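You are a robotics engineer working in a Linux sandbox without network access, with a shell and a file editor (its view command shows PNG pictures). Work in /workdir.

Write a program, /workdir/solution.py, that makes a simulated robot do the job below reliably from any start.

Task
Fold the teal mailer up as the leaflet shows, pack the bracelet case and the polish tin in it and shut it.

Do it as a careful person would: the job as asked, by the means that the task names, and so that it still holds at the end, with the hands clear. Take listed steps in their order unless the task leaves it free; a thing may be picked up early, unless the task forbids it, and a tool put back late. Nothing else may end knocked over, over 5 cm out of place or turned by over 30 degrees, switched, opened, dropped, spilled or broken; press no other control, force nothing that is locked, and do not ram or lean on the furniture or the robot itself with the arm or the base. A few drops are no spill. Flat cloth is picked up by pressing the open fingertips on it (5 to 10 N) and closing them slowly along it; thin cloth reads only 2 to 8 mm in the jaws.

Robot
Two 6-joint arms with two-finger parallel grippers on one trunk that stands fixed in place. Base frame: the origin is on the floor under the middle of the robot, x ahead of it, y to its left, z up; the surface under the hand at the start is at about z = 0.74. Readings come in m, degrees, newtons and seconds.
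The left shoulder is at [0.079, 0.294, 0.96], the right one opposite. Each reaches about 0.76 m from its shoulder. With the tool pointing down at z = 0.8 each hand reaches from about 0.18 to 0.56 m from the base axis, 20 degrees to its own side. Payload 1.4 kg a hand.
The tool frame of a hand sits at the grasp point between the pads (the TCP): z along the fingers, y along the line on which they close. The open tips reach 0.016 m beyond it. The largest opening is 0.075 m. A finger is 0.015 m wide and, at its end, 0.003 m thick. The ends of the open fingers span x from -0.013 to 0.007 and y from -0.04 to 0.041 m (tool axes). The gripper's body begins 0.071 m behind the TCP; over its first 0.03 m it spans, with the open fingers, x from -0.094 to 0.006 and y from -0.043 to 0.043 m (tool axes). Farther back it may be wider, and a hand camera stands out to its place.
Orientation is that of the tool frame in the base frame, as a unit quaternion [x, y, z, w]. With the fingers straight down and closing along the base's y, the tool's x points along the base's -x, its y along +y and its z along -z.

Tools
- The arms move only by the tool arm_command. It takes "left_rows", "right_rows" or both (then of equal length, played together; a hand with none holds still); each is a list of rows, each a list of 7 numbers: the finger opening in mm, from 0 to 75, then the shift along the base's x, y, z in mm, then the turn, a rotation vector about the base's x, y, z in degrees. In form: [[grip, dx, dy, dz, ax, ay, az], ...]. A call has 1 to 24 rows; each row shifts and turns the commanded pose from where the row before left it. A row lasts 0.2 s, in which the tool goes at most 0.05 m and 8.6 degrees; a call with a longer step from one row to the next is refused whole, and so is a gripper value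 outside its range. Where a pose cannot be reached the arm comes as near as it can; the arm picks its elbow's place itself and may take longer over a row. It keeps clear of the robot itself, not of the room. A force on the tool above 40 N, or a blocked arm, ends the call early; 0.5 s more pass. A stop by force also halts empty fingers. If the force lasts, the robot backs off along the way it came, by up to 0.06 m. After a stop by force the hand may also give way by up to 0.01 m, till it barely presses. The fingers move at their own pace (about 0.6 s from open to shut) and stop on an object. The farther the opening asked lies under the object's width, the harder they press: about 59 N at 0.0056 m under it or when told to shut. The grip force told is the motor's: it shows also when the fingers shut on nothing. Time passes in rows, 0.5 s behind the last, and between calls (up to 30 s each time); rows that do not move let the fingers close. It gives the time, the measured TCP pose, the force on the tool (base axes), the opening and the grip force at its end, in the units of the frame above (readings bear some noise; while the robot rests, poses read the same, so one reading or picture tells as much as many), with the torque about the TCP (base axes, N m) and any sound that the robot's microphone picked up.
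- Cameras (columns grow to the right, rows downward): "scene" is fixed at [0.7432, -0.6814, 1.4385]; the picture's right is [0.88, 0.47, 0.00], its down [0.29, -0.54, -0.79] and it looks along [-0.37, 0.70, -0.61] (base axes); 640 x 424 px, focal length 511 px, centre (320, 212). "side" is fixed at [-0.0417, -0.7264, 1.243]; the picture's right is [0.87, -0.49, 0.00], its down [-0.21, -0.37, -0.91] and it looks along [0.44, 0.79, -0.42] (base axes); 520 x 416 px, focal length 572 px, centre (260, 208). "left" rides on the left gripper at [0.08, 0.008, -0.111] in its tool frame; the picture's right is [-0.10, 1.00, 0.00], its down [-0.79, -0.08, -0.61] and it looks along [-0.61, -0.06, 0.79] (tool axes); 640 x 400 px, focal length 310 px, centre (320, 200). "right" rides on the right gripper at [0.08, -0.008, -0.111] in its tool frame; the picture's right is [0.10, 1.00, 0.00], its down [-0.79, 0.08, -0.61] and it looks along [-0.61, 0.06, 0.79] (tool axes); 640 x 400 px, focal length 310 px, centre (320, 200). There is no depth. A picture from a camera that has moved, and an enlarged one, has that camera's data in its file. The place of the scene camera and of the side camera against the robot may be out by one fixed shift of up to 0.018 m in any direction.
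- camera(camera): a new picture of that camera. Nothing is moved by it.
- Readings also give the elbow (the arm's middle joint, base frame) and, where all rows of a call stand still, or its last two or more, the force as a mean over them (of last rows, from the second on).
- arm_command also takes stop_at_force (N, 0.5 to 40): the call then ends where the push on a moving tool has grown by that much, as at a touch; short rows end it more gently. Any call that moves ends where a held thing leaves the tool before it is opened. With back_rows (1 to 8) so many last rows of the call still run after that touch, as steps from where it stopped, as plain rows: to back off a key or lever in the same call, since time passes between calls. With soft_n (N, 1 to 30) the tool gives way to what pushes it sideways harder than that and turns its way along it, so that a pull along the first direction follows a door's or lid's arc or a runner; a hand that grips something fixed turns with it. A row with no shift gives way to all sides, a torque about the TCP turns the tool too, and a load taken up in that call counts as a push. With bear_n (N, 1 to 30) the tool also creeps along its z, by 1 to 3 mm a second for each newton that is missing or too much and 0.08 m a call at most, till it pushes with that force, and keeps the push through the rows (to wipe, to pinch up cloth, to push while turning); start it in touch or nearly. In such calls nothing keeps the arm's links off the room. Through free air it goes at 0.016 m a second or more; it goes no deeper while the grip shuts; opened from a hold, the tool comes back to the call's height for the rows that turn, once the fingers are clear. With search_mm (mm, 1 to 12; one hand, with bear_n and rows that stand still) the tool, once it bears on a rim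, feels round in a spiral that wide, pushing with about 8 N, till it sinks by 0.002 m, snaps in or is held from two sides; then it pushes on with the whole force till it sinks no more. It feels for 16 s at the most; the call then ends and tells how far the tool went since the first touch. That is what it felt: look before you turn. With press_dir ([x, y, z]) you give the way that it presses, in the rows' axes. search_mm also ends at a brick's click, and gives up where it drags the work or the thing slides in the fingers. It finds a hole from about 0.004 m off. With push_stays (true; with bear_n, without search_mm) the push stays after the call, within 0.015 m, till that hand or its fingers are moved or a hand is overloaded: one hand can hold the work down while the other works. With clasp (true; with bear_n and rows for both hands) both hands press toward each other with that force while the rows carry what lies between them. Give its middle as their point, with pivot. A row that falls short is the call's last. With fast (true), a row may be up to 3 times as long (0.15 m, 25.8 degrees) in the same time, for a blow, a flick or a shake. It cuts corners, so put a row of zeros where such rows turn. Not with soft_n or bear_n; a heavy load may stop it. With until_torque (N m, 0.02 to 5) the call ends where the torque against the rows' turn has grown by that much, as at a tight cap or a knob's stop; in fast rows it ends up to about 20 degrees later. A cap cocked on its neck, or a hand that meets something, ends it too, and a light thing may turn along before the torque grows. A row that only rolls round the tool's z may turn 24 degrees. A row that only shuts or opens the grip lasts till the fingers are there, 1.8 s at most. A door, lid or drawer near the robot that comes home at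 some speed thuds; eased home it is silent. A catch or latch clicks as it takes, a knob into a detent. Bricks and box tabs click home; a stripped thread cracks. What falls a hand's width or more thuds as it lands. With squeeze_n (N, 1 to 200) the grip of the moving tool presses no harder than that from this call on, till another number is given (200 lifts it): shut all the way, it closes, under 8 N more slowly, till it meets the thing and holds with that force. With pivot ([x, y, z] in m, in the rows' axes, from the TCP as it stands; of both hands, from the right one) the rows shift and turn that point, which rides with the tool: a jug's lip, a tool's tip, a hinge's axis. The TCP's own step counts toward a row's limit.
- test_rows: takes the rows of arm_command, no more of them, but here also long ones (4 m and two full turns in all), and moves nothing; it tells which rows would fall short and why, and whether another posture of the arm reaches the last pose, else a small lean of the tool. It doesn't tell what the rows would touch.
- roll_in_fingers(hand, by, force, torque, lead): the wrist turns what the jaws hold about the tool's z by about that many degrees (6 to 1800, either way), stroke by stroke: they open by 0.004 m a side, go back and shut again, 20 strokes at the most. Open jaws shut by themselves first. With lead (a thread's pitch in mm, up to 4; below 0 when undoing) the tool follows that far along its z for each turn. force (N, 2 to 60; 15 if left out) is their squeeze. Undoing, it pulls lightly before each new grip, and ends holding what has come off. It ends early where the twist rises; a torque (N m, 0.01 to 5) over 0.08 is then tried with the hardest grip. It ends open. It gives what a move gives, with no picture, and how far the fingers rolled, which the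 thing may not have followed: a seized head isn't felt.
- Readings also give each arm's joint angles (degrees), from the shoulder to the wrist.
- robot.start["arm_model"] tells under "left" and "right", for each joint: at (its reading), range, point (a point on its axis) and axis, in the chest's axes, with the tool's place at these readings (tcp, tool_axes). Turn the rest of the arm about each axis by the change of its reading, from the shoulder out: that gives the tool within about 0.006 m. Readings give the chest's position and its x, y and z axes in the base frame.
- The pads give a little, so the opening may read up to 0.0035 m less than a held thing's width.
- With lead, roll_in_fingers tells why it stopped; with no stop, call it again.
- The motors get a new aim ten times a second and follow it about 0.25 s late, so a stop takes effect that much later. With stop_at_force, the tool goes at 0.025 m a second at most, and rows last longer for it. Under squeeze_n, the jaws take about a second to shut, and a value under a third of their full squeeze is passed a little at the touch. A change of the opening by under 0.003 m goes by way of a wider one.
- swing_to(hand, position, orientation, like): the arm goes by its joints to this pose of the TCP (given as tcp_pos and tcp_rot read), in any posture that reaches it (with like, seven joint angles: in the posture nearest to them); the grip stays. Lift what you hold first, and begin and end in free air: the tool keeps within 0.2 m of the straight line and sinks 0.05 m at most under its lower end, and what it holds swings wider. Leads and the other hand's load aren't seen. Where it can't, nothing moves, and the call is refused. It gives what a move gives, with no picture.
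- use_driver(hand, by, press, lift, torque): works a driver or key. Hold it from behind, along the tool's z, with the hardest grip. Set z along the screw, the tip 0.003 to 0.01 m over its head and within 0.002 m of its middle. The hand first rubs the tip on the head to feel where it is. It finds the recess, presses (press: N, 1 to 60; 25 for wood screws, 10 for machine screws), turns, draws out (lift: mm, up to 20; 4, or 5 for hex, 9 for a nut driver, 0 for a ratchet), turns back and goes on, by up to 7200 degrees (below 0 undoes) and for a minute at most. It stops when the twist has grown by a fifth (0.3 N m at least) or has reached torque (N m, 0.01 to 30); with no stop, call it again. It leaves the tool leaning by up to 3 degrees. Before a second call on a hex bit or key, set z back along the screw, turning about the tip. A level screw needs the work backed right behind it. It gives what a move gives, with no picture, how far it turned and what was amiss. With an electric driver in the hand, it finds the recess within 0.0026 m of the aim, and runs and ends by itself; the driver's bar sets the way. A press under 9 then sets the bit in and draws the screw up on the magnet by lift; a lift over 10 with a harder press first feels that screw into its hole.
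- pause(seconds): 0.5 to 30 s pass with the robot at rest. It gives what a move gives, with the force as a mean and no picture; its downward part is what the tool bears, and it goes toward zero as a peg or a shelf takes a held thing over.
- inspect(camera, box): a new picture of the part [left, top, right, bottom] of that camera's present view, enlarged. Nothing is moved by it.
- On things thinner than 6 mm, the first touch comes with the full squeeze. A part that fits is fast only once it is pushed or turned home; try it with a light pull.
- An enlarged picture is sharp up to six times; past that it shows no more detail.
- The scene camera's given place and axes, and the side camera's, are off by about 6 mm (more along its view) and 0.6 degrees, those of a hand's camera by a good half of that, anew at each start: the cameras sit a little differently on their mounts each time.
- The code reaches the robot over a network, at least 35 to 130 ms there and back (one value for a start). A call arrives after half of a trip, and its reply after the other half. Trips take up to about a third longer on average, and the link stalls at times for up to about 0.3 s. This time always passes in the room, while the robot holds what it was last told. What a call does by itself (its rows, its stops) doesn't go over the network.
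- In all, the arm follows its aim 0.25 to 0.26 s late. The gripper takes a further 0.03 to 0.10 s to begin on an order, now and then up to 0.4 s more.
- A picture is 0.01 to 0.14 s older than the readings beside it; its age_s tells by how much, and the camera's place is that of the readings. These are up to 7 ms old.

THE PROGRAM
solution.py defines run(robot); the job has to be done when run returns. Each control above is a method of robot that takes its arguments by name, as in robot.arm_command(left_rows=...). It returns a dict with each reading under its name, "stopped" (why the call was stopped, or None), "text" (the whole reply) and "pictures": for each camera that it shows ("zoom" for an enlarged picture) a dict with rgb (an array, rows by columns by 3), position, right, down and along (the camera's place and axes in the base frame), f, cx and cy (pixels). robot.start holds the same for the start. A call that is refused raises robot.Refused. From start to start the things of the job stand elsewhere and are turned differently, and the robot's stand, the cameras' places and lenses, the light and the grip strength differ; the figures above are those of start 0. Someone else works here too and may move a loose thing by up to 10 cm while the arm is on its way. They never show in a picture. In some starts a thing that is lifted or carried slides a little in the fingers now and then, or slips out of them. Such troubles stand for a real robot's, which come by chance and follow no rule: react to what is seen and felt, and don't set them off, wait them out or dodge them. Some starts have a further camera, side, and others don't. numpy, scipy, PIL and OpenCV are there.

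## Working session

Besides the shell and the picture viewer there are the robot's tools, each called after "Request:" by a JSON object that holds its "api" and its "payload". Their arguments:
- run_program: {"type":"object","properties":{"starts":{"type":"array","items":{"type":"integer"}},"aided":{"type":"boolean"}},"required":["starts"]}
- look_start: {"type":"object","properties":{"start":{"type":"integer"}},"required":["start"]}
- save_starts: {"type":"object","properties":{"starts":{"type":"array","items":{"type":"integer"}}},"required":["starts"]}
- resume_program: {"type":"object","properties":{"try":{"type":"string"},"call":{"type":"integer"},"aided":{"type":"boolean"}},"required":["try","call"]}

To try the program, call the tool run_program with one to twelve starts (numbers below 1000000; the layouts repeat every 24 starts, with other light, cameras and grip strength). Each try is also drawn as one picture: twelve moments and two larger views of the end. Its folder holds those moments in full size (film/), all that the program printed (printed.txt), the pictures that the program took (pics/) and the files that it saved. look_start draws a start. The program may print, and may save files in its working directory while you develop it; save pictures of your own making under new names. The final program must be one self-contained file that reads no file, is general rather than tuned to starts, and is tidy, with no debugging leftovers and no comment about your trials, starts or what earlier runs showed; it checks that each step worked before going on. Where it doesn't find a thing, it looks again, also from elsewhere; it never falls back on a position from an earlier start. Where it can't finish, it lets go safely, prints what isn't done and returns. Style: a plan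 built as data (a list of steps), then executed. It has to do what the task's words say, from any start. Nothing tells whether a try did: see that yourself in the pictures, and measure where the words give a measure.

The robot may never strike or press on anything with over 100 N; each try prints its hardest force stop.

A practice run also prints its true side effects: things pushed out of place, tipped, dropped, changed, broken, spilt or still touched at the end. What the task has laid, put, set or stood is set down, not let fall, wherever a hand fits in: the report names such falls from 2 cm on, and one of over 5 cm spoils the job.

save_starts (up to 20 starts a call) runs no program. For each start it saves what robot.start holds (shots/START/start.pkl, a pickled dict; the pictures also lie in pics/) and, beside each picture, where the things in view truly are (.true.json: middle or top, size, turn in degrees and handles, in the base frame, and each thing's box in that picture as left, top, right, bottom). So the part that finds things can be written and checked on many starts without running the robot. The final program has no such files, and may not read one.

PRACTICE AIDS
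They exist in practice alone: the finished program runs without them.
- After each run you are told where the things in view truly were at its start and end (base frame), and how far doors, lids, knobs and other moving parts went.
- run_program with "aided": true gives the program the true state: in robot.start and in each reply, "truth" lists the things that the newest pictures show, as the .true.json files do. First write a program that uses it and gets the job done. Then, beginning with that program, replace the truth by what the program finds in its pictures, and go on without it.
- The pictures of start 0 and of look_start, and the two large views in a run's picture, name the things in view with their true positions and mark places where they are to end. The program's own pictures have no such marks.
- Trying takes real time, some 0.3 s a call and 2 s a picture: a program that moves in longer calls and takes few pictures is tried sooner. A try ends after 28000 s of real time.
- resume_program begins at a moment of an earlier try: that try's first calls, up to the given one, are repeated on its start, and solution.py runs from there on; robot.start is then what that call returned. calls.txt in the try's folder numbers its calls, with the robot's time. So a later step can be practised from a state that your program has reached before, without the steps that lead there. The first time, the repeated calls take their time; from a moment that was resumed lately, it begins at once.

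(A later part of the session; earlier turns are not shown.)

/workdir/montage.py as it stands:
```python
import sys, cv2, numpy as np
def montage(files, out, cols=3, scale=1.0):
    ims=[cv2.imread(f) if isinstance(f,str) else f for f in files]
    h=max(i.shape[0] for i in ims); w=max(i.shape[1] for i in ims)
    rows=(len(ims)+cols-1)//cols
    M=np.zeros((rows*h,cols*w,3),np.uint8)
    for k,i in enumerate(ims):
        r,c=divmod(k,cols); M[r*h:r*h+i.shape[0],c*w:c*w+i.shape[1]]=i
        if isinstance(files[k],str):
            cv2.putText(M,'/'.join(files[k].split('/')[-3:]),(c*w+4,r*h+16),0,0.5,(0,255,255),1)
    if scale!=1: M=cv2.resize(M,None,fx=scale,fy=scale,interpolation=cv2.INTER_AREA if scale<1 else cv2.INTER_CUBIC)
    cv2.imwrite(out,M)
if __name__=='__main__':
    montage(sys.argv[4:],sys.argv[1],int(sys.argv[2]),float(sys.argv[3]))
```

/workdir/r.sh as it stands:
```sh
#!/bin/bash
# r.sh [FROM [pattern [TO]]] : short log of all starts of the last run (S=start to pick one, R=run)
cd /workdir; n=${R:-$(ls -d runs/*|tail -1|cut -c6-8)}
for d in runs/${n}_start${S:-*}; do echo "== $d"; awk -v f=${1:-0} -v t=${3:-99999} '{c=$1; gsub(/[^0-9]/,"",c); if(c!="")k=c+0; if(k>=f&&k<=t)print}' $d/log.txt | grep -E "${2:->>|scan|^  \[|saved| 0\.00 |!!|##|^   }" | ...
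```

Request:
{"api": "run_program", "payload": {"starts": [0,5,22,13], "aided": true}}

```text
start 0: the program ran to its end; ended at 201 s after 155 calls; force stops 0; side effects: none; picture: runs/066_start0/film.png
truly, at the start (base frame, m): teal mailer middle [0.433, 0.014, 0.741], turned 171.0 degrees; bracelet case middle [0.419, 0.403, 0.748], turned 59.0 degrees; teal mailer inside top [0.433, 0.013, 0.742], turned 171.0 degrees; polish tin middle [0.448, -0.279, 0.75], turned -34.0 degrees; teal mailer right front ear middle [0.334, 0.122, 0.741], turned to -0.0 degrees (shut 90.0, open 0.0); teal mailer inner wall middle [0.457, 0.166, 0.741], turned to -0.0 degrees (shut 90.0, open 0.0); teal mailer wall top middle [0.452, 0.136, 0.741], turned to -0.0 degrees (shut 90.0, open 0.0); teal mailer front wall middle [0.447, 0.106, 0.741], turned to -0.0 degrees (shut 90.0, open 0.0); teal mailer right side middle [0.32, 0.031, 0.741], turned to -0.0 degrees (shut 90.0, open 0.0); teal mailer left front ear middle [0.56, 0.087, 0.741], turned to -0.0 degrees (shut 90.0, open 0.0); copper face plate middle [0.45, -0.6, 0.747], turned -90.0 degrees; teal mailer right back ear middle [0.306, -0.059, 0.741], turned to 0.0 degrees (shut 90.0, open 0.0); teal mailer lid flap middle [0.393, -0.251, 0.741], turned to -0.0 degrees (shut 90.0, open 0.0); teal mailer back wall middle [0.419, -0.078, 0.741], turned to -0.0 degrees (shut 90.0, open 0.0); teal mailer left side middle [0.547, -0.004, 0.741], turned to 0.0 degrees (shut 90.0, open 0.0); teal mailer right lid wing middle [0.302, -0.155, 0.741], turned to 0.0 degrees (shut 90.0, open 0.0)
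truly, at the end (base frame, m): teal mailer middle [0.388, 0.037, 0.741], turned 178.0 degrees; bracelet case middle [0.419, 0.403, 0.748], turned 59.0 degrees; teal mailer inside top [0.388, 0.036, 0.742], turned 178.0 degrees; polish tin middle [0.341, 0.407, 0.748], turned 12.0 degrees; teal mailer left side middle [0.477, 0.033, 0.769], turned to 83.3 degrees (shut 90.0, open 0.0); teal mailer left front ear middle [0.482, 0.124, 0.769], turned to -1.2 degrees (shut 90.0, open 0.0); teal mailer right back ear middle [0.295, -0.051, 0.769], turned to -1.3 degrees (shut 90.0, open 0.0); teal mailer back wall middle [0.384, -0.056, 0.741], turned to 0.0 degrees (shut 90.0, open 0.0); teal mailer front wall middle [0.392, 0.13, 0.741], turned to -0.0 degrees (shut 90.0, open 0.0); teal mailer lid middle [0.38, -0.146, 0.741], turned to 0.0 degrees (shut 90.0, open 0.0); teal mailer left back ear middle [0.474, -0.058, 0.769], turned to -1.2 degrees (shut 90.0, open 0.0); teal mailer right side middle [0.3, 0.04, 0.77], turned to 85.0 degrees (shut 90.0, open 0.0); teal mailer wall top middle [0.393, 0.161, 0.741], turned to 0.5 degrees (shut 90.0, open 0.0); teal mailer right lid wing middle [0.277, -0.145, 0.741], turned to 0.4 degrees (shut 90.0, open 0.0); teal mailer inner wall middle [0.394, 0.191, 0.741], turned to -0.0 degrees (shut 90.0, open 0.0); teal mailer right front ear middle [0.303, 0.132, 0.769], turned to -1.0 degrees (shut 90.0, open 0.0)
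truly, parts that move: teal mailer right front ear turns from 90 (shut) to 0 (open) degrees: -0 at the start, -6.6 to 0.1 on the way, -1 at the end; teal mailer inner wall turns from 90 (shut) to 0 (open) degrees: -0 at the start, -0 to -0 on the way, -0 at the end; teal mailer wall top turns from 90 (shut) to 0 (open) degrees: -0 at the start, -0 to 0.6 on the way, 0.5 at the end; teal mailer front wall turns from 90 (shut) to 0 (open) degrees: -0 at the start, -0.1 to 0.2 on the way, -0 at the end; teal mailer right side turns from 90 (shut) to 0 (open) degrees: -0 at the start, -0 to 144 on the way, 85 at the end; teal mailer left front ear turns from 90 (shut) to 0 (open) degrees: -0 at the start, -4.1 to 0.1 on the way, -1.2 at the end; teal mailer right back ear turns from 90 (shut) to 0 (open) degrees: 0 at the start, -6.7 to 0.1 on the way, -1.3 at the end; teal mailer lid flap turns from 90 (shut) to 0 (open) degrees: -0 at the start, -0 to 0.3 on the way, 0.2 at the end

start 5: the program ran to its end; ended at 198 s after 258 calls; force stops 0; side effects: none; picture: runs/066_start5/film.png
truly, at the start (base frame, m): teal mailer middle [0.37, 0.046, 0.741], turned -3.0 degrees; bracelet case middle [0.614, 0.385, 0.748], turned 66.0 degrees; teal mailer inside top [0.37, 0.047, 0.742], turned -3.0 degrees; polish tin middle [0.549, -0.308, 0.748], turned 100.0 degrees; teal mailer back wall middle [0.374, 0.139, 0.741], turned to -0.0 degrees (shut 90.0, open 0.0); teal mailer lid middle [0.378, 0.228, 0.741], turned to 0.0 degrees (shut 90.0, open 0.0); teal mailer left back ear middle [0.26, 0.143, 0.741], turned to 0.0 degrees (shut 90.0, open 0.0); teal mailer left lid wing middle [0.275, 0.237, 0.741], turned to 0.0 degrees (shut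 90.0, open 0.0); teal mailer right back ear middle [0.488, 0.132, 0.741], turned to 0.0 degrees (shut 90.0, open 0.0); teal mailer right lid wing middle [0.482, 0.227, 0.741], turned to 0.0 degrees (shut 90.0, open 0.0); teal mailer lid flap middle [0.382, 0.314, 0.741], turned to -0.0 degrees (shut 90.0, open 0.0); teal mailer left side middle [0.256, 0.051, 0.741], turned to -0.0 degrees (shut 90.0, open 0.0); teal mailer right side middle [0.484, 0.041, 0.741], turned to -0.0 degrees (shut 90.0, open 0.0); teal mailer front wall middle [0.366, -0.047, 0.741], turned to -0.0 degrees (shut 90.0, open 0.0); teal mailer left front ear middle [0.252, -0.04, 0.741], turned to -0.0 degrees (shut 90.0, open 0.0); teal mailer wall top middle [0.364, -0.078, 0.741], turned to -0.0 degrees (shut 90.0, open 0.0)
truly, at the end (base frame, m): teal mailer middle [0.37, 0.043, 0.741], turned -3.0 degrees; bracelet case middle [0.334, -0.058, 0.75], turned -1.0 degrees; teal mailer inside top [0.37, 0.044, 0.742], turned -3.0 degrees; polish tin middle [0.386, -0.35, 0.748], turned 11.0 degrees; teal mailer lid flap middle [0.382, 0.31, 0.741], turned to 0.0 degrees (shut 90.0, open 0.0); teal mailer lid middle [0.378, 0.225, 0.741], turned to -0.0 degrees (shut 90.0, open 0.0); teal mailer left lid wing middle [0.274, 0.233, 0.741], turned to 0.0 degrees (shut 90.0, open 0.0); teal mailer right lid wing middle [0.482, 0.224, 0.741], turned to 0.0 degrees (shut 90.0, open 0.0); teal mailer back wall middle [0.374, 0.136, 0.741], turned to 0.0 degrees (shut 90.0, open 0.0); teal mailer left back ear middle [0.26, 0.139, 0.741], turned to 0.0 degrees (shut 90.0, open 0.0); teal mailer inner wall middle [0.362, -0.112, 0.741], turned to 0.0 degrees (shut 90.0, open 0.0); teal mailer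 right back ear middle [0.488, 0.129, 0.741], turned to 0.1 degrees (shut 90.0, open 0.0); teal mailer wall top middle [0.364, -0.081, 0.741], turned to -0.0 degrees (shut 90.0, open 0.0); copper face plate middle [0.45, -0.6, 0.747], turned -90.0 degrees; teal mailer front wall middle [0.365, -0.05, 0.741], turned to -0.0 degrees (shut 90.0, open 0.0); teal mailer left side middle [0.255, 0.048, 0.741], turned to 0.1 degrees (shut 90.0, open 0.0)
truly, parts that move: teal mailer back wall turns from 90 (shut) to 0 (open) degrees: -0 at the start, -0 to -0 on the way, 0 at the end; teal mailer lid turns from 90 (shut) to 0 (open) degrees: 0 at the start, 0 to 0 on the way, -0 at the end; teal mailer left back ear turns from 90 (shut) to 0 (open) degrees: 0 at the start, 0 to 0 on the way, 0 at the end; teal mailer left lid wing turns from 90 (shut) to 0 (open) degrees: 0 at the start, 0 to 0 on the way, 0 at the end; teal mailer right back ear turns from 90 (shut) to 0 (open) degrees: 0 at the start, 0 to 0.1 on the way, 0.1 at the end; teal mailer right lid wing turns from 90 (shut) to 0 (open) degrees: 0 at the start, 0 to 0 on the way, 0 at the end; teal mailer lid flap turns from 90 (shut) to 0 (open) degrees: -0 at the start, -0 to -0 on the way, 0 at the end; teal mailer left side turns from 90 (shut) to 0 (open) degrees: -0 at the start, -0 to 0.1 on the way, 0.1 at the end
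FAILED 1 set the case and the tin aside the hand could not get over the bracelet case

start 22: the program ran to its end; ended at 127 s after 157 calls; force stops 0; side effects: none; picture: runs/066_start22/film.png
truly, at the start (base frame, m): teal mailer middle [0.39, -0.061, 0.741], turned -179.0 degrees; bracelet case middle [0.285, 0.264, 0.748], turned -115.0 degrees; teal mailer inside top [0.39, -0.062, 0.742], turned -179.0 degrees; polish tin middle [0.242, -0.418, 0.748], turned 7.0 degrees; teal mailer right lid wing middle [0.288, -0.248, 0.741], turned to 0.0 degrees (shut 90.0, open 0.0); teal mailer right front ear middle [0.275, 0.03, 0.741], turned to -0.0 degrees (shut 90.0, open 0.0); teal mailer lid middle [0.392, -0.243, 0.741], turned to -0.0 degrees (shut 90.0, open 0.0); teal mailer wall top middle [0.389, 0.063, 0.741], turned to -0.0 degrees (shut 90.0, open 0.0); teal mailer inner wall middle [0.388, 0.094, 0.741], turned to -0.0 degrees (shut 90.0, open 0.0); teal mailer front wall middle [0.389, 0.033, 0.741], turned to -0.0 degrees (shut 90.0, open 0.0); teal mailer back wall middle [0.391, -0.154, 0.741], turned to -0.0 degrees (shut 90.0, open 0.0); teal mailer right back ear middle [0.276, -0.153, 0.741], turned to 0.0 degrees (shut 90.0, open 0.0); teal mailer lid flap middle [0.392, -0.329, 0.741], turned to -0.0 degrees (shut 90.0, open 0.0); teal mailer right side middle [0.275, -0.062, 0.741], turned to -0.0 degrees (shut 90.0, open 0.0); teal mailer left lid wing middle [0.495, -0.246, 0.741], turned to 0.0 degrees (shut 90.0, open 0.0); teal mailer left back ear middle [0.505, -0.151, 0.741], turned to 0.0 degrees (shut 90.0, open 0.0)
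truly, at the end (base frame, m): teal mailer middle [0.39, -0.061, 0.741], turned -179.0 degrees; bracelet case middle [0.285, 0.264, 0.748], turned -115.0 degrees; teal mailer inside top [0.39, -0.062, 0.742], turned -179.0 degrees; polish tin middle [0.242, -0.418, 0.748], turned 7.0 degrees; teal mailer lid flap middle [0.392, -0.329, 0.741], turned to -0.0 degrees (shut 90.0, open 0.0); teal mailer right lid wing middle [0.288, -0.248, 0.741], turned to 0.0 degrees (shut 90.0, open 0.0); teal mailer lid middle [0.392, -0.243, 0.741], turned to -0.0 degrees (shut 90.0, open 0.0); teal mailer left lid wing middle [0.495, -0.246, 0.741], turned to 0.0 degrees (shut 90.0, open 0.0); teal mailer back wall middle [0.391, -0.154, 0.741], turned to -0.0 degrees (shut 90.0, open 0.0); teal mailer right back ear middle [0.276, -0.153, 0.741], turned to 0.0 degrees (shut 90.0, open 0.0); teal mailer left back ear middle [0.505, -0.151, 0.741], turned to 0.0 degrees (shut 90.0, open 0.0); teal mailer inner wall middle [0.388, 0.094, 0.741], turned to -0.0 degrees (shut 90.0, open 0.0); teal mailer right side middle [0.275, -0.062, 0.741], turned to -0.0 degrees (shut 90.0, open 0.0); teal mailer wall top middle [0.389, 0.063, 0.741], turned to -0.0 degrees (shut 90.0, open 0.0); teal mailer front wall middle [0.389, 0.033, 0.741], turned to -0.0 degrees (shut 90.0, open 0.0); teal mailer left side middle [0.504, -0.059, 0.741], turned to -0.0 degrees (shut 90.0, open 0.0)
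truly, parts that move: teal mailer right lid wing turns from 90 (shut) to 0 (open) degrees: 0 at the start, 0 to 0 on the way, 0 at the end; teal mailer right front ear turns from 90 (shut) to 0 (open) degrees: -0 at the start, -0 to -0 on the way, -0 at the end; teal mailer lid turns from 90 (shut) to 0 (open) degrees: -0 at the start, -0 to -0 on the way, -0 at the end; teal mailer wall top turns from 90 (shut) to 0 (open) degrees: -0 at the start, -0 to -0 on the way, -0 at the end; teal mailer inner wall turns from 90 (shut) to 0 (open) degrees: -0 at the start, -0 to -0 on the way, -0 at the end; teal mailer front wall turns from 90 (shut) to 0 (open) degrees: -0 at the start, -0 to -0 on the way, -0 at the end; teal mailer back wall turns from 90 (shut) to 0 (open) degrees: -0 at the start, -0 to -0 on the way, -0 at the end; teal mailer right back ear turns from 90 (shut) to 0 (open) degrees: 0 at the start, 0 to 0 on the way, 0 at the end
FAILED 1 set the case and the tin aside the bracelet case was not found

start 13: the program ran to its end; ended at 242 s after 169 calls; force stops 0; side effects: none; picture: runs/066_start13/film.png
truly, at the start (base frame, m): teal mailer middle [0.457, 0.171, 0.741], turned 147.0 degrees; bracelet case middle [0.523, 0.462, 0.748], turned -21.0 degrees; teal mailer inside top [0.456, 0.17, 0.742], turned 147.0 degrees; polish tin middle [0.417, -0.217, 0.748], turned -151.0 degrees; teal mailer lid flap middle [0.31, -0.052, 0.741], turned to -0.0 degrees (shut 90.0, open 0.0); teal mailer lid middle [0.357, 0.019, 0.741], turned to -0.0 degrees (shut 90.0, open 0.0); teal mailer right lid wing middle [0.268, 0.073, 0.741], turned to 0.0 degrees (shut 90.0, open 0.0); teal mailer left lid wing middle [0.442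, -0.041, 0.741], turned to 0.0 degrees (shut 90.0, open 0.0); teal mailer back wall middle [0.406, 0.094, 0.741], turned to -0.0 degrees (shut 90.0, open 0.0); teal mailer right back ear middle [0.311, 0.158, 0.741], turned to 0.0 degrees (shut 90.0, open 0.0); teal mailer left back ear middle [0.502, 0.032, 0.741], turned to 0.0 degrees (shut 90.0, open 0.0); teal mailer right side middle [0.361, 0.234, 0.741], turned to -0.0 degrees (shut 90.0, open 0.0); teal mailer left side middle [0.553, 0.109, 0.741], turned to -0.0 degrees (shut 90.0, open 0.0); teal mailer right front ear middle [0.412, 0.311, 0.741], turned to -0.0 degrees (shut 90.0, open 0.0); teal mailer front wall middle [0.508, 0.249, 0.741], turned to -0.0 degrees (shut 90.0, open 0.0); teal mailer left front ear middle [0.603, 0.185, 0.741], turned to -0.0 degrees (shut 90.0, open 0.0)
truly, at the end (base frame, m): teal mailer middle [0.39, 0.038, 0.741], turned 180.0 degrees; bracelet case middle [0.523, 0.462, 0.748], turned -21.0 degrees; teal mailer inside top [0.39, 0.037, 0.742], turned 180.0 degrees; polish tin middle [0.365, 0.375, 0.748], turned -117.0 degrees; teal mailer left side middle [0.48, 0.038, 0.769], turned to 82.1 degrees (shut 90.0, open 0.0); teal mailer right back ear middle [0.298, -0.053, 0.769], turned to -11.6 degrees (shut 90.0, open 0.0); teal mailer left front ear middle [0.481, 0.13, 0.769], turned to -1.2 degrees (shut 90.0, open 0.0); teal mailer back wall middle [0.39, -0.055, 0.741], turned to 0.0 degrees (shut 90.0, open 0.0); teal mailer lid middle [0.389, -0.145, 0.741], turned to -0.0 degrees (shut 90.0, open 0.0); teal mailer front wall middle [0.39, 0.131, 0.741], turned to -0.0 degrees (shut 90.0, open 0.0); teal mailer right side middle [0.304, 0.038, 0.77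], turned to 89.9 degrees (shut 90.0, open 0.0); teal mailer left back ear middle [0.48, -0.054, 0.769], turned to -1.2 degrees (shut 90.0, open 0.0); teal mailer right lid wing middle [0.286, -0.148, 0.741], turned to 0.3 degrees (shut 90.0, open 0.0); teal mailer wall top middle [0.39, 0.162, 0.741], turned to 0.4 degrees (shut 90.0, open 0.0); teal mailer inner wall middle [0.39, 0.193, 0.741], turned to -0.0 degrees (shut 90.0, open 0.0); teal mailer right front ear middle [0.298, 0.129, 0.769], turned to -11.5 degrees (shut 90.0, open 0.0)
truly, parts that move: teal mailer lid flap turns from 90 (shut) to 0 (open) degrees: -0 at the start, -0 to 0.3 on the way, 0.3 at the end; teal mailer lid turns from 90 (shut) to 0 (open) degrees: -0 at the start, -0.1 to 6.4 on the way, -0 at the end; teal mailer right lid wing turns from 90 (shut) to 0 (open) degrees: 0 at the start, 0 to 0.3 on the way, 0.3 at the end; teal mailer left lid wing turns from 90 (shut) to 0 (open) degrees: 0 at the start, 0 to 9.6 on the way, 1.4 at the end; teal mailer back wall turns from 90 (shut) to 0 (open) degrees: -0 at the start, -0.2 to 14.8 on the way, 0 at the end; teal mailer right back ear turns from 90 (shut) to 0 (open) degrees: 0 at the start, -27.5 to 0 on the way, -11.6 at the end; teal mailer left back ear turns from 90 (shut) to 0 (open) degrees: 0 at the start, -2.6 to 1.6 on the way, -1.2 at the end; teal mailer right side turns from 90 (shut) to 0 (open) degrees: -0 at the start, -0 to 152.9 on the way, 89.9 at the end
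```

```bash
cd /workdir; S=0 ./r.sh 0 '.' | cut -c1-120 | head -90; S=13 ./r.sh 0 | cut -c1-120
```

```text
== runs/066_start0
## 0 find the blank t=0
3 scene 0.91
5 left 0.94
7 right 0.88
9 left 0.90
10 right 0.90
12 left 0.93
13 right 0.93
15 left 0.93
16 right 0.85
18 scene 0.91
19 side 0.84
 edge 260.1 [[255.1 263 261.3]
 [596 940 259 ]] {'left': 4, 'right': 4, 'scene': 1, 'side': 1}
saved 19 t 13.2
## 1 set the case and the tin aside t=13
 thing bra 0.82 [433 392] err [ 14 -11 0] tilt 0
 thing pol 0.84 [ 466 -284] err [18 -5 -2] tilt 0
 thing pol 0.85 [ 468 -283] err [20 -4 -2] tilt 0
 thing pol 0.82 [ 469 -283] err [21 -4 -2] tilt 0
 in hand 0.4 [ 6.4 -0.6 0 ] 50.2
45 >> set F [1 1 4] tip [97 25 6] w 50.2
 thing pol 0.84 [345 -3] err [21 -5 -2] tilt 0
 thing pol 0.84 [337 -4] err [13 -6 -2] tilt 0
 thing pol 0.84 [336 -6] err [12 -8 -2] tilt 0
 in hand 0.2 [5.4 2.4 0 ] 49.9
67 >> set F [ 1 -1 1] tip [ 149 -387 1] w 49.9
 thing pol 0.82 [356 415] err [15 8 0] tilt 0
73 scene 0.95
saved 73 t 63.5
## 2 square the blank t=64
75 left 0.93
77 right 0.94
86 scene 0.94
88 left 0.93
90 right 0.94
99 scene 0.93
saved 99 t 98.3
## 3 lift the near side t=98
101 left 0.68
107 left 0.00
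108 scene 0.94
 scan ns 17.5 true 15.4 margin 3.0
109 side 0.90
 scan ns 17.5 true 15.4 margin 7.5
saved 109 t 116.5
## 4 fold the near side up t=116
114 left 0.88 ns=15/21~3
119 >> peak ns=144 nfe=-7 nbe=-7 F [ 4 -2 5] tip [ 20 -45 17] w 74.7
122 left 0.87 nfe=-1/0~0 nbe=-1/0~0
 scan ns 82.5 true 85.0 margin 34.1
saved 123 t 144.4
## 5 lift the far side t=144
128 left 0.79 ns=85/85~0
136 >> hoisted ns=77 fs=42 bw=15 fw=10 lid=6 tilt 42 F [ 2 -2 -1] tip [ 29 -36 141] w 0.9
141 left 0.77 bw=0/-0~0 lid=0/-0~0 ns=85/84~0 fw=1/-0~0
 scan fs 22.5 true 21.2 margin 7.5
saved 141 t 173.4
## 6 fold the far side up t=173
146 left 0.81 fs=21/19~1
151 >> peak fs=141 ffe=-4 fbe=-4 F [-4 0 1] tip [-24 -38 21] w 74.9
154 left 0.95 ffe=-1/0~0 fbe=-1/0~0
 scan fs 80.0 true 83.3 margin 30.1
saved 155 t 200.8
## 7 set the near side upright t=201
== runs/066_start13
## 0 find the blank t=0
 edge 244.3 [[248.6 248.7 243.6 242 240.4 241.4 240.5]
saved 19 t 14.4
## 1 set the case and the tin aside t=14
 thing bra 0.87 [508 465] err [-15 3 0] tilt 0
 thing pol 0.82 [ 411 -220] err [-6 -3 0] tilt 0
 thing pol 0.81 [ 409 -220] err [-8 -3 0] tilt 0
 thing pol 0.79 [ 409 -219] err [-8 -2 0] tilt 0
 in hand 0.2 [ 4.4 -2.6 0 ] 50.3
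44 >> set F [-1 2 3] tip [ 0 200 8] w 50.3
 thing pol 0.84 [342 -1] err [-2 -3 -2] tilt 0
 thing pol 0.85 [339 -7] err [-5 -9 -2] tilt 0
 thing pol 0.85 [340 -8] err [ -4 -10 -2] tilt 0
 in hand 0.4 [9.4 0.4 0 ] 49.9
66 >> set F [-0 -0 2] tip [ 185 -127 2] w 49.5
 thing pol 0.83 [358 375] err [-7 0 0] tilt 0
saved 72 t 69.3
## 2 square the blank t=69
saved 98 t 108.0
## 3 lift the near side t=108
107 left 0.00
 scan ns 20.0 true 19.3 margin 2.2
 scan ns 30.0 true 19.3 margin 36.9
saved 109 t 130.2
## 4 fold the near side up t=130
119 >> peak F [-2 1 0] tip [ 10 -43 11] w 75.0
 scan ns 12.5 true 18.2 margin 10.5
133 >> peak ns=153 nfe=-28 nbe=-28 F [ 2 -1 8] tip [ 13 -43 17] w 75.0
 scan ns 90.0 true 90.0 margin 19.3
saved 137 t 184.4
## 5 lift the far side t=184
150 >> hoisted ns=79 fs=42 bw=15 fw=10 lid=6 tilt 42 F [ 4 -2 -1] tip [ 30 -36 140] w 1.2
 scan fs 20.0 true 21.0 margin 12.1
saved 155 t 213.7
## 6 fold the far side up t=214
165 >> peak fs=140 ffe=-2 fbe=-3 F [-4 -0 1] tip [-25 -38 19] w 74.7
 scan fs 80.0 true 82.2 margin 29.1
saved 169 t 242.4
## 7 set the near side upright t=242
```

```bash
cd /workdir; S=5 H=60 ./r.sh 0 | cut -c1-120;  S=22 H=40 ./r.sh 0 | cut -c1-120
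```

```text
== runs/066_start5
## 0 find the blank t=0
 edge 251.9 [[250.1 255.3 255.2 252.3 252 ]
saved 19 t 12.8
## 1 set the case and the tin aside t=13
 thing bra 0.87 [615 384] err [ 1 -1 0] tilt 0
 thing pol 0.83 [ 553 -308] err [4 0 0] tilt 0
 thing pol 0.83 [ 550 -307] err [1 1 0] tilt 0
 thing pol 0.83 [ 551 -307] err [2 1 0] tilt 0
 in hand 0.3 [ 5.4 -0.6 0 ] 49.7
44 >> set F [-0 -0 0] tip [ -37 -400 2] w 49.7
 thing pol 0.76 [ 387 -353] err [ 1 -3 0] tilt 0
 thing bra 0.84 [524 375] err [12 6 0] tilt 0
 thing bra 0.88 [513 378] err [1 9 0] tilt 0
 thing bra 0.87 [513 376] err [1 7 0] tilt 0
 in hand 0.2 [39.7 -0.2 0 ] 41.3
69 >> set F [-0 -1 3] tip [ 28 -109 8] w 41.3
 thing bra 0.87 [340 -63] err [ 6 -5 -2] tilt 0
 thing bra 0.85 [338 -60] err [ 4 -2 -2] tilt 0
 thing bra 0.44 [286 -59] err [-48 -1 -2] tilt 0
 thing bra 0.85 [336 -59] err [ 2 -1 -2] tilt 0
 thing bra 0.85 [338 -60] err [ 4 -2 -2] tilt 0
 thing bra 0.42 [287 -58] err [-47 0 -2] tilt 0
 thing bra 0.85 [336 -59] err [ 2 -1 -2] tilt 0
 thing bra 0.85 [338 -61] err [ 4 -3 -2] tilt 0
 thing bra 0.39 [285 -58] err [-49 0 -2] tilt 0
!! trouble the hand could not get over the bracelet case
 thing bra 0.89 [336 -59] err [ 2 -1 -2] tilt 0
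 thing pol 0.83 [ 389 -350] err [3 0 0] tilt 0
 thing bra 0.85 [338 -59] err [ 4 -1 -2] tilt 0
 thing bra 0.42 [287 -58] err [-47 0 -2] tilt 0
 thing bra 0.85 [337 -60] err [ 3 -2 -2] tilt 0
 thing bra 0.83 [338 -60] err [ 4 -2 -2] tilt 0
 thing bra 0.41 [287 -58] err [-47 0 -2] tilt 0
 thing bra 0.85 [337 -59] err [ 3 -1 -2] tilt 0
 thing bra 0.84 [338 -60] err [ 4 -2 -2] tilt 0
 thing bra 0.45 [289 -58] err [-45 0 -2] tilt 0
!! trouble the hand could not get over the bracelet case
 thing bra 0.89 [336 -59] err [ 2 -1 -2] tilt 0
 thing pol 0.83 [ 389 -350] err [3 0 0] tilt 0
 thing bra 0.83 [338 -59] err [ 4 -1 -2] tilt 0
 thing bra 0.41 [284 -58] err [-50 0 -2] tilt 0
 thing bra 0.85 [336 -59] err [ 2 -1 -2] tilt 0
 thing bra 0.83 [338 -60] err [ 4 -2 -2] tilt 0
 thing bra 0.40 [286 -58] err [-48 0 -2] tilt 0
 thing bra 0.85 [336 -59] err [ 2 -1 -2] tilt 0
 thing bra 0.85 [338 -61] err [ 4 -3 -2] tilt 0
 thing bra 0.38 [285 -59] err [-49 -1 -2] tilt 0
!! trouble the hand could not get over the bracelet case
 thing bra 0.89 [336 -59] err [ 2 -1 -2] tilt 0
 thing pol 0.83 [ 389 -351] err [ 3 -1 0] tilt 0
 thing bra 0.84 [338 -59] err [ 4 -1 -2] tilt 0
 thing bra 0.43 [288 -59] err [-46 -1 -2] tilt 0
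 thing bra 0.85 [337 -59] err [ 3 -1 -2] tilt 0
 thing bra 0.83 [338 -60] err [ 4 -2 -2] tilt 0
 thing bra 0.42 [286 -59] err [-48 -1 -2] tilt 0
 thing bra 0.85 [337 -59] err [ 3 -1 -2] tilt 0
 thing bra 0.85 [338 -61] err [ 4 -3 -2] tilt 0
 thing bra 0.41 [286 -59] err [-48 -1 -2] tilt 0
!! trouble the hand could not get over the bracelet case
 thing bra 0.89 [336 -59] err [ 2 -1 -2] tilt 0
== runs/066_start22
## 0 find the blank t=0
 edge 169.0 [[170.8 160 ]
saved 19 t 11.9
## 1 set the case and the tin aside t=12
 thing bra 0.88 [288 265] err [3 1 0] tilt 0
 thing pol 0.85 [ 243 -422] err [ 1 -4 0] tilt 0
!! trouble the bracelet case cannot be reached
!! trouble the bracelet case was not found
 thing bra 0.88 [288 265] err [3 1 0] tilt 0
 thing pol 0.85 [ 243 -422] err [ 1 -4 0] tilt 0
!! trouble the bracelet case cannot be reached
!! trouble the bracelet case was not found
 thing bra 0.88 [288 265] err [3 1 0] tilt 0
 thing pol 0.85 [ 243 -422] err [ 1 -4 0] tilt 0
!! trouble the bracelet case cannot be reached
!! trouble the bracelet case was not found
!! FAILED 1 set the case and the tin aside the bracelet case was not found
```

```bash
cd /workdir; S=5 H=400 ./r.sh 60 '.' 90 | head -20; ls runs/066_start5/pics | head -60 | tr '\n' ' '; grep -n "camera\|inspect" runs/066_start5/calls.txt | sed -n 20,40p | cut -c1-80; ls runs/066_start13/o10*; ls runs/066_start13/pics | grep png | sed -n 25,50p | tr '\n' ' '
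```

```text
== runs/066_start5
69 >> set F [-0 -1 3] tip [ 28 -109 8] w 41.3
 thing bra 0.87 [340 -63] err [ 6 -5 -2] tilt 0
 thing bra 0.85 [338 -60] err [ 4 -2 -2] tilt 0
 thing bra 0.44 [286 -59] err [-48 -1 -2] tilt 0
 thing bra 0.85 [336 -59] err [ 2 -1 -2] tilt 0
 thing bra 0.85 [338 -60] err [ 4 -2 -2] tilt 0
 thing bra 0.42 [287 -58] err [-47 0 -2] tilt 0
 thing bra 0.85 [336 -59] err [ 2 -1 -2] tilt 0
 thing bra 0.85 [338 -61] err [ 4 -3 -2] tilt 0
 thing bra 0.39 [285 -58] err [-49 0 -2] tilt 0
!! trouble the hand could not get over the bracelet case
000_left.json 000_left.png 000_right.json 000_right.png 000_scene.json 000_scene.png 000_side.json 000_side.png 001_scene.json 001_scene.png 002_side.json 002_side.png 003_zoom.json 003_zoom.png 004_zoom.json 004_zoom.png 005_left.json 005_left.png 006_zoom.json 006_zoom.png 007_right.json 007_right.png 009_left.json 009_left.png 010_right.json 010_right.png 013_left.json 013_left.png 014_right.json 014_right.png 016_left.json 016_left.png 017_right.json 017_right.png 020_scene.json 020_scene.png 021_side.json 021_side.png 022_scene.json 022_scene.png 023_side.json 023_side.png 024_left.json 024_left.png 025_right.json 025_right.png 026_scene.json 026_scene.png 027_side.json 027_side.png 028_left.json 028_left.png 029_right.json 029_right.png 031_right.json 031_right.png 033_right.json 033_right.png 043_right.json 043_right.png 24:24 14.5 s camera
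25:25 14.6 s camera
26:26 14.7 s camera
27:27 14.8 s camera
29:29 18.0 s camera
31:31 19.2 s camera
39:39 30.6 s camera
44:44 34.6 s inspect
48:48 38.4 s camera
52:52 45.5 s camera
54:54 47.8 s camera
56:56 49.0 s camera
64:64 59.9 s camera
69:69 63.8 s inspect
73:73 67.6 s camera
76:76 73.2 s camera
78:78 74.3 s camera
80:80 75.5 s camera
82:82 76.7 s camera
84:84 77.9 s camera
86:86 79.1 s camera
runs/066_start13/o100_left.png
runs/066_start13/o107_left.png
runs/066_start13/o108_scene.png
runs/066_start13/o109_side.png
027_side.png 028_left.png 029_right.png 031_right.png 033_right.png 043_right.png 049_zoom.png 054_right.png 058_left.png 060_left.png 070_left.png 076_zoom.png 081_left.png 083_zoom.png 086_left.png 088_right.png 100_zoom.png 102_left.png 105_right.png 116_zoom.png 118_left.png 128_left.png 129_zoom.png 130_zoom.png 136_left.png 143_zoom.png 
```

```bash
cd /workdir; ls runs/066_start5/pics | grep png | sed -n 30,48p | tr '\n' ' '; d=runs/066_start5/pics; f=($(ls $d/*png | sed -n 30,48p)); python3 montage.py pics/m.png 3 0.75 ${f[@]:5:6} runs/066_start13/o107_left.png runs/066_start13/o108_scene.png runs/066_start13/o109_side.png
```

```text
043_right.png 049_zoom.png 054_right.png 059_left.png 061_left.png 063_left.png 073_left.png 079_zoom.png 084_left.png 088_right.png 090_right.png 092_right.png 094_right.png 096_right.png 099_right.png 101_right.png 103_right.png 113_zoom.png 114_scene.png 
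```

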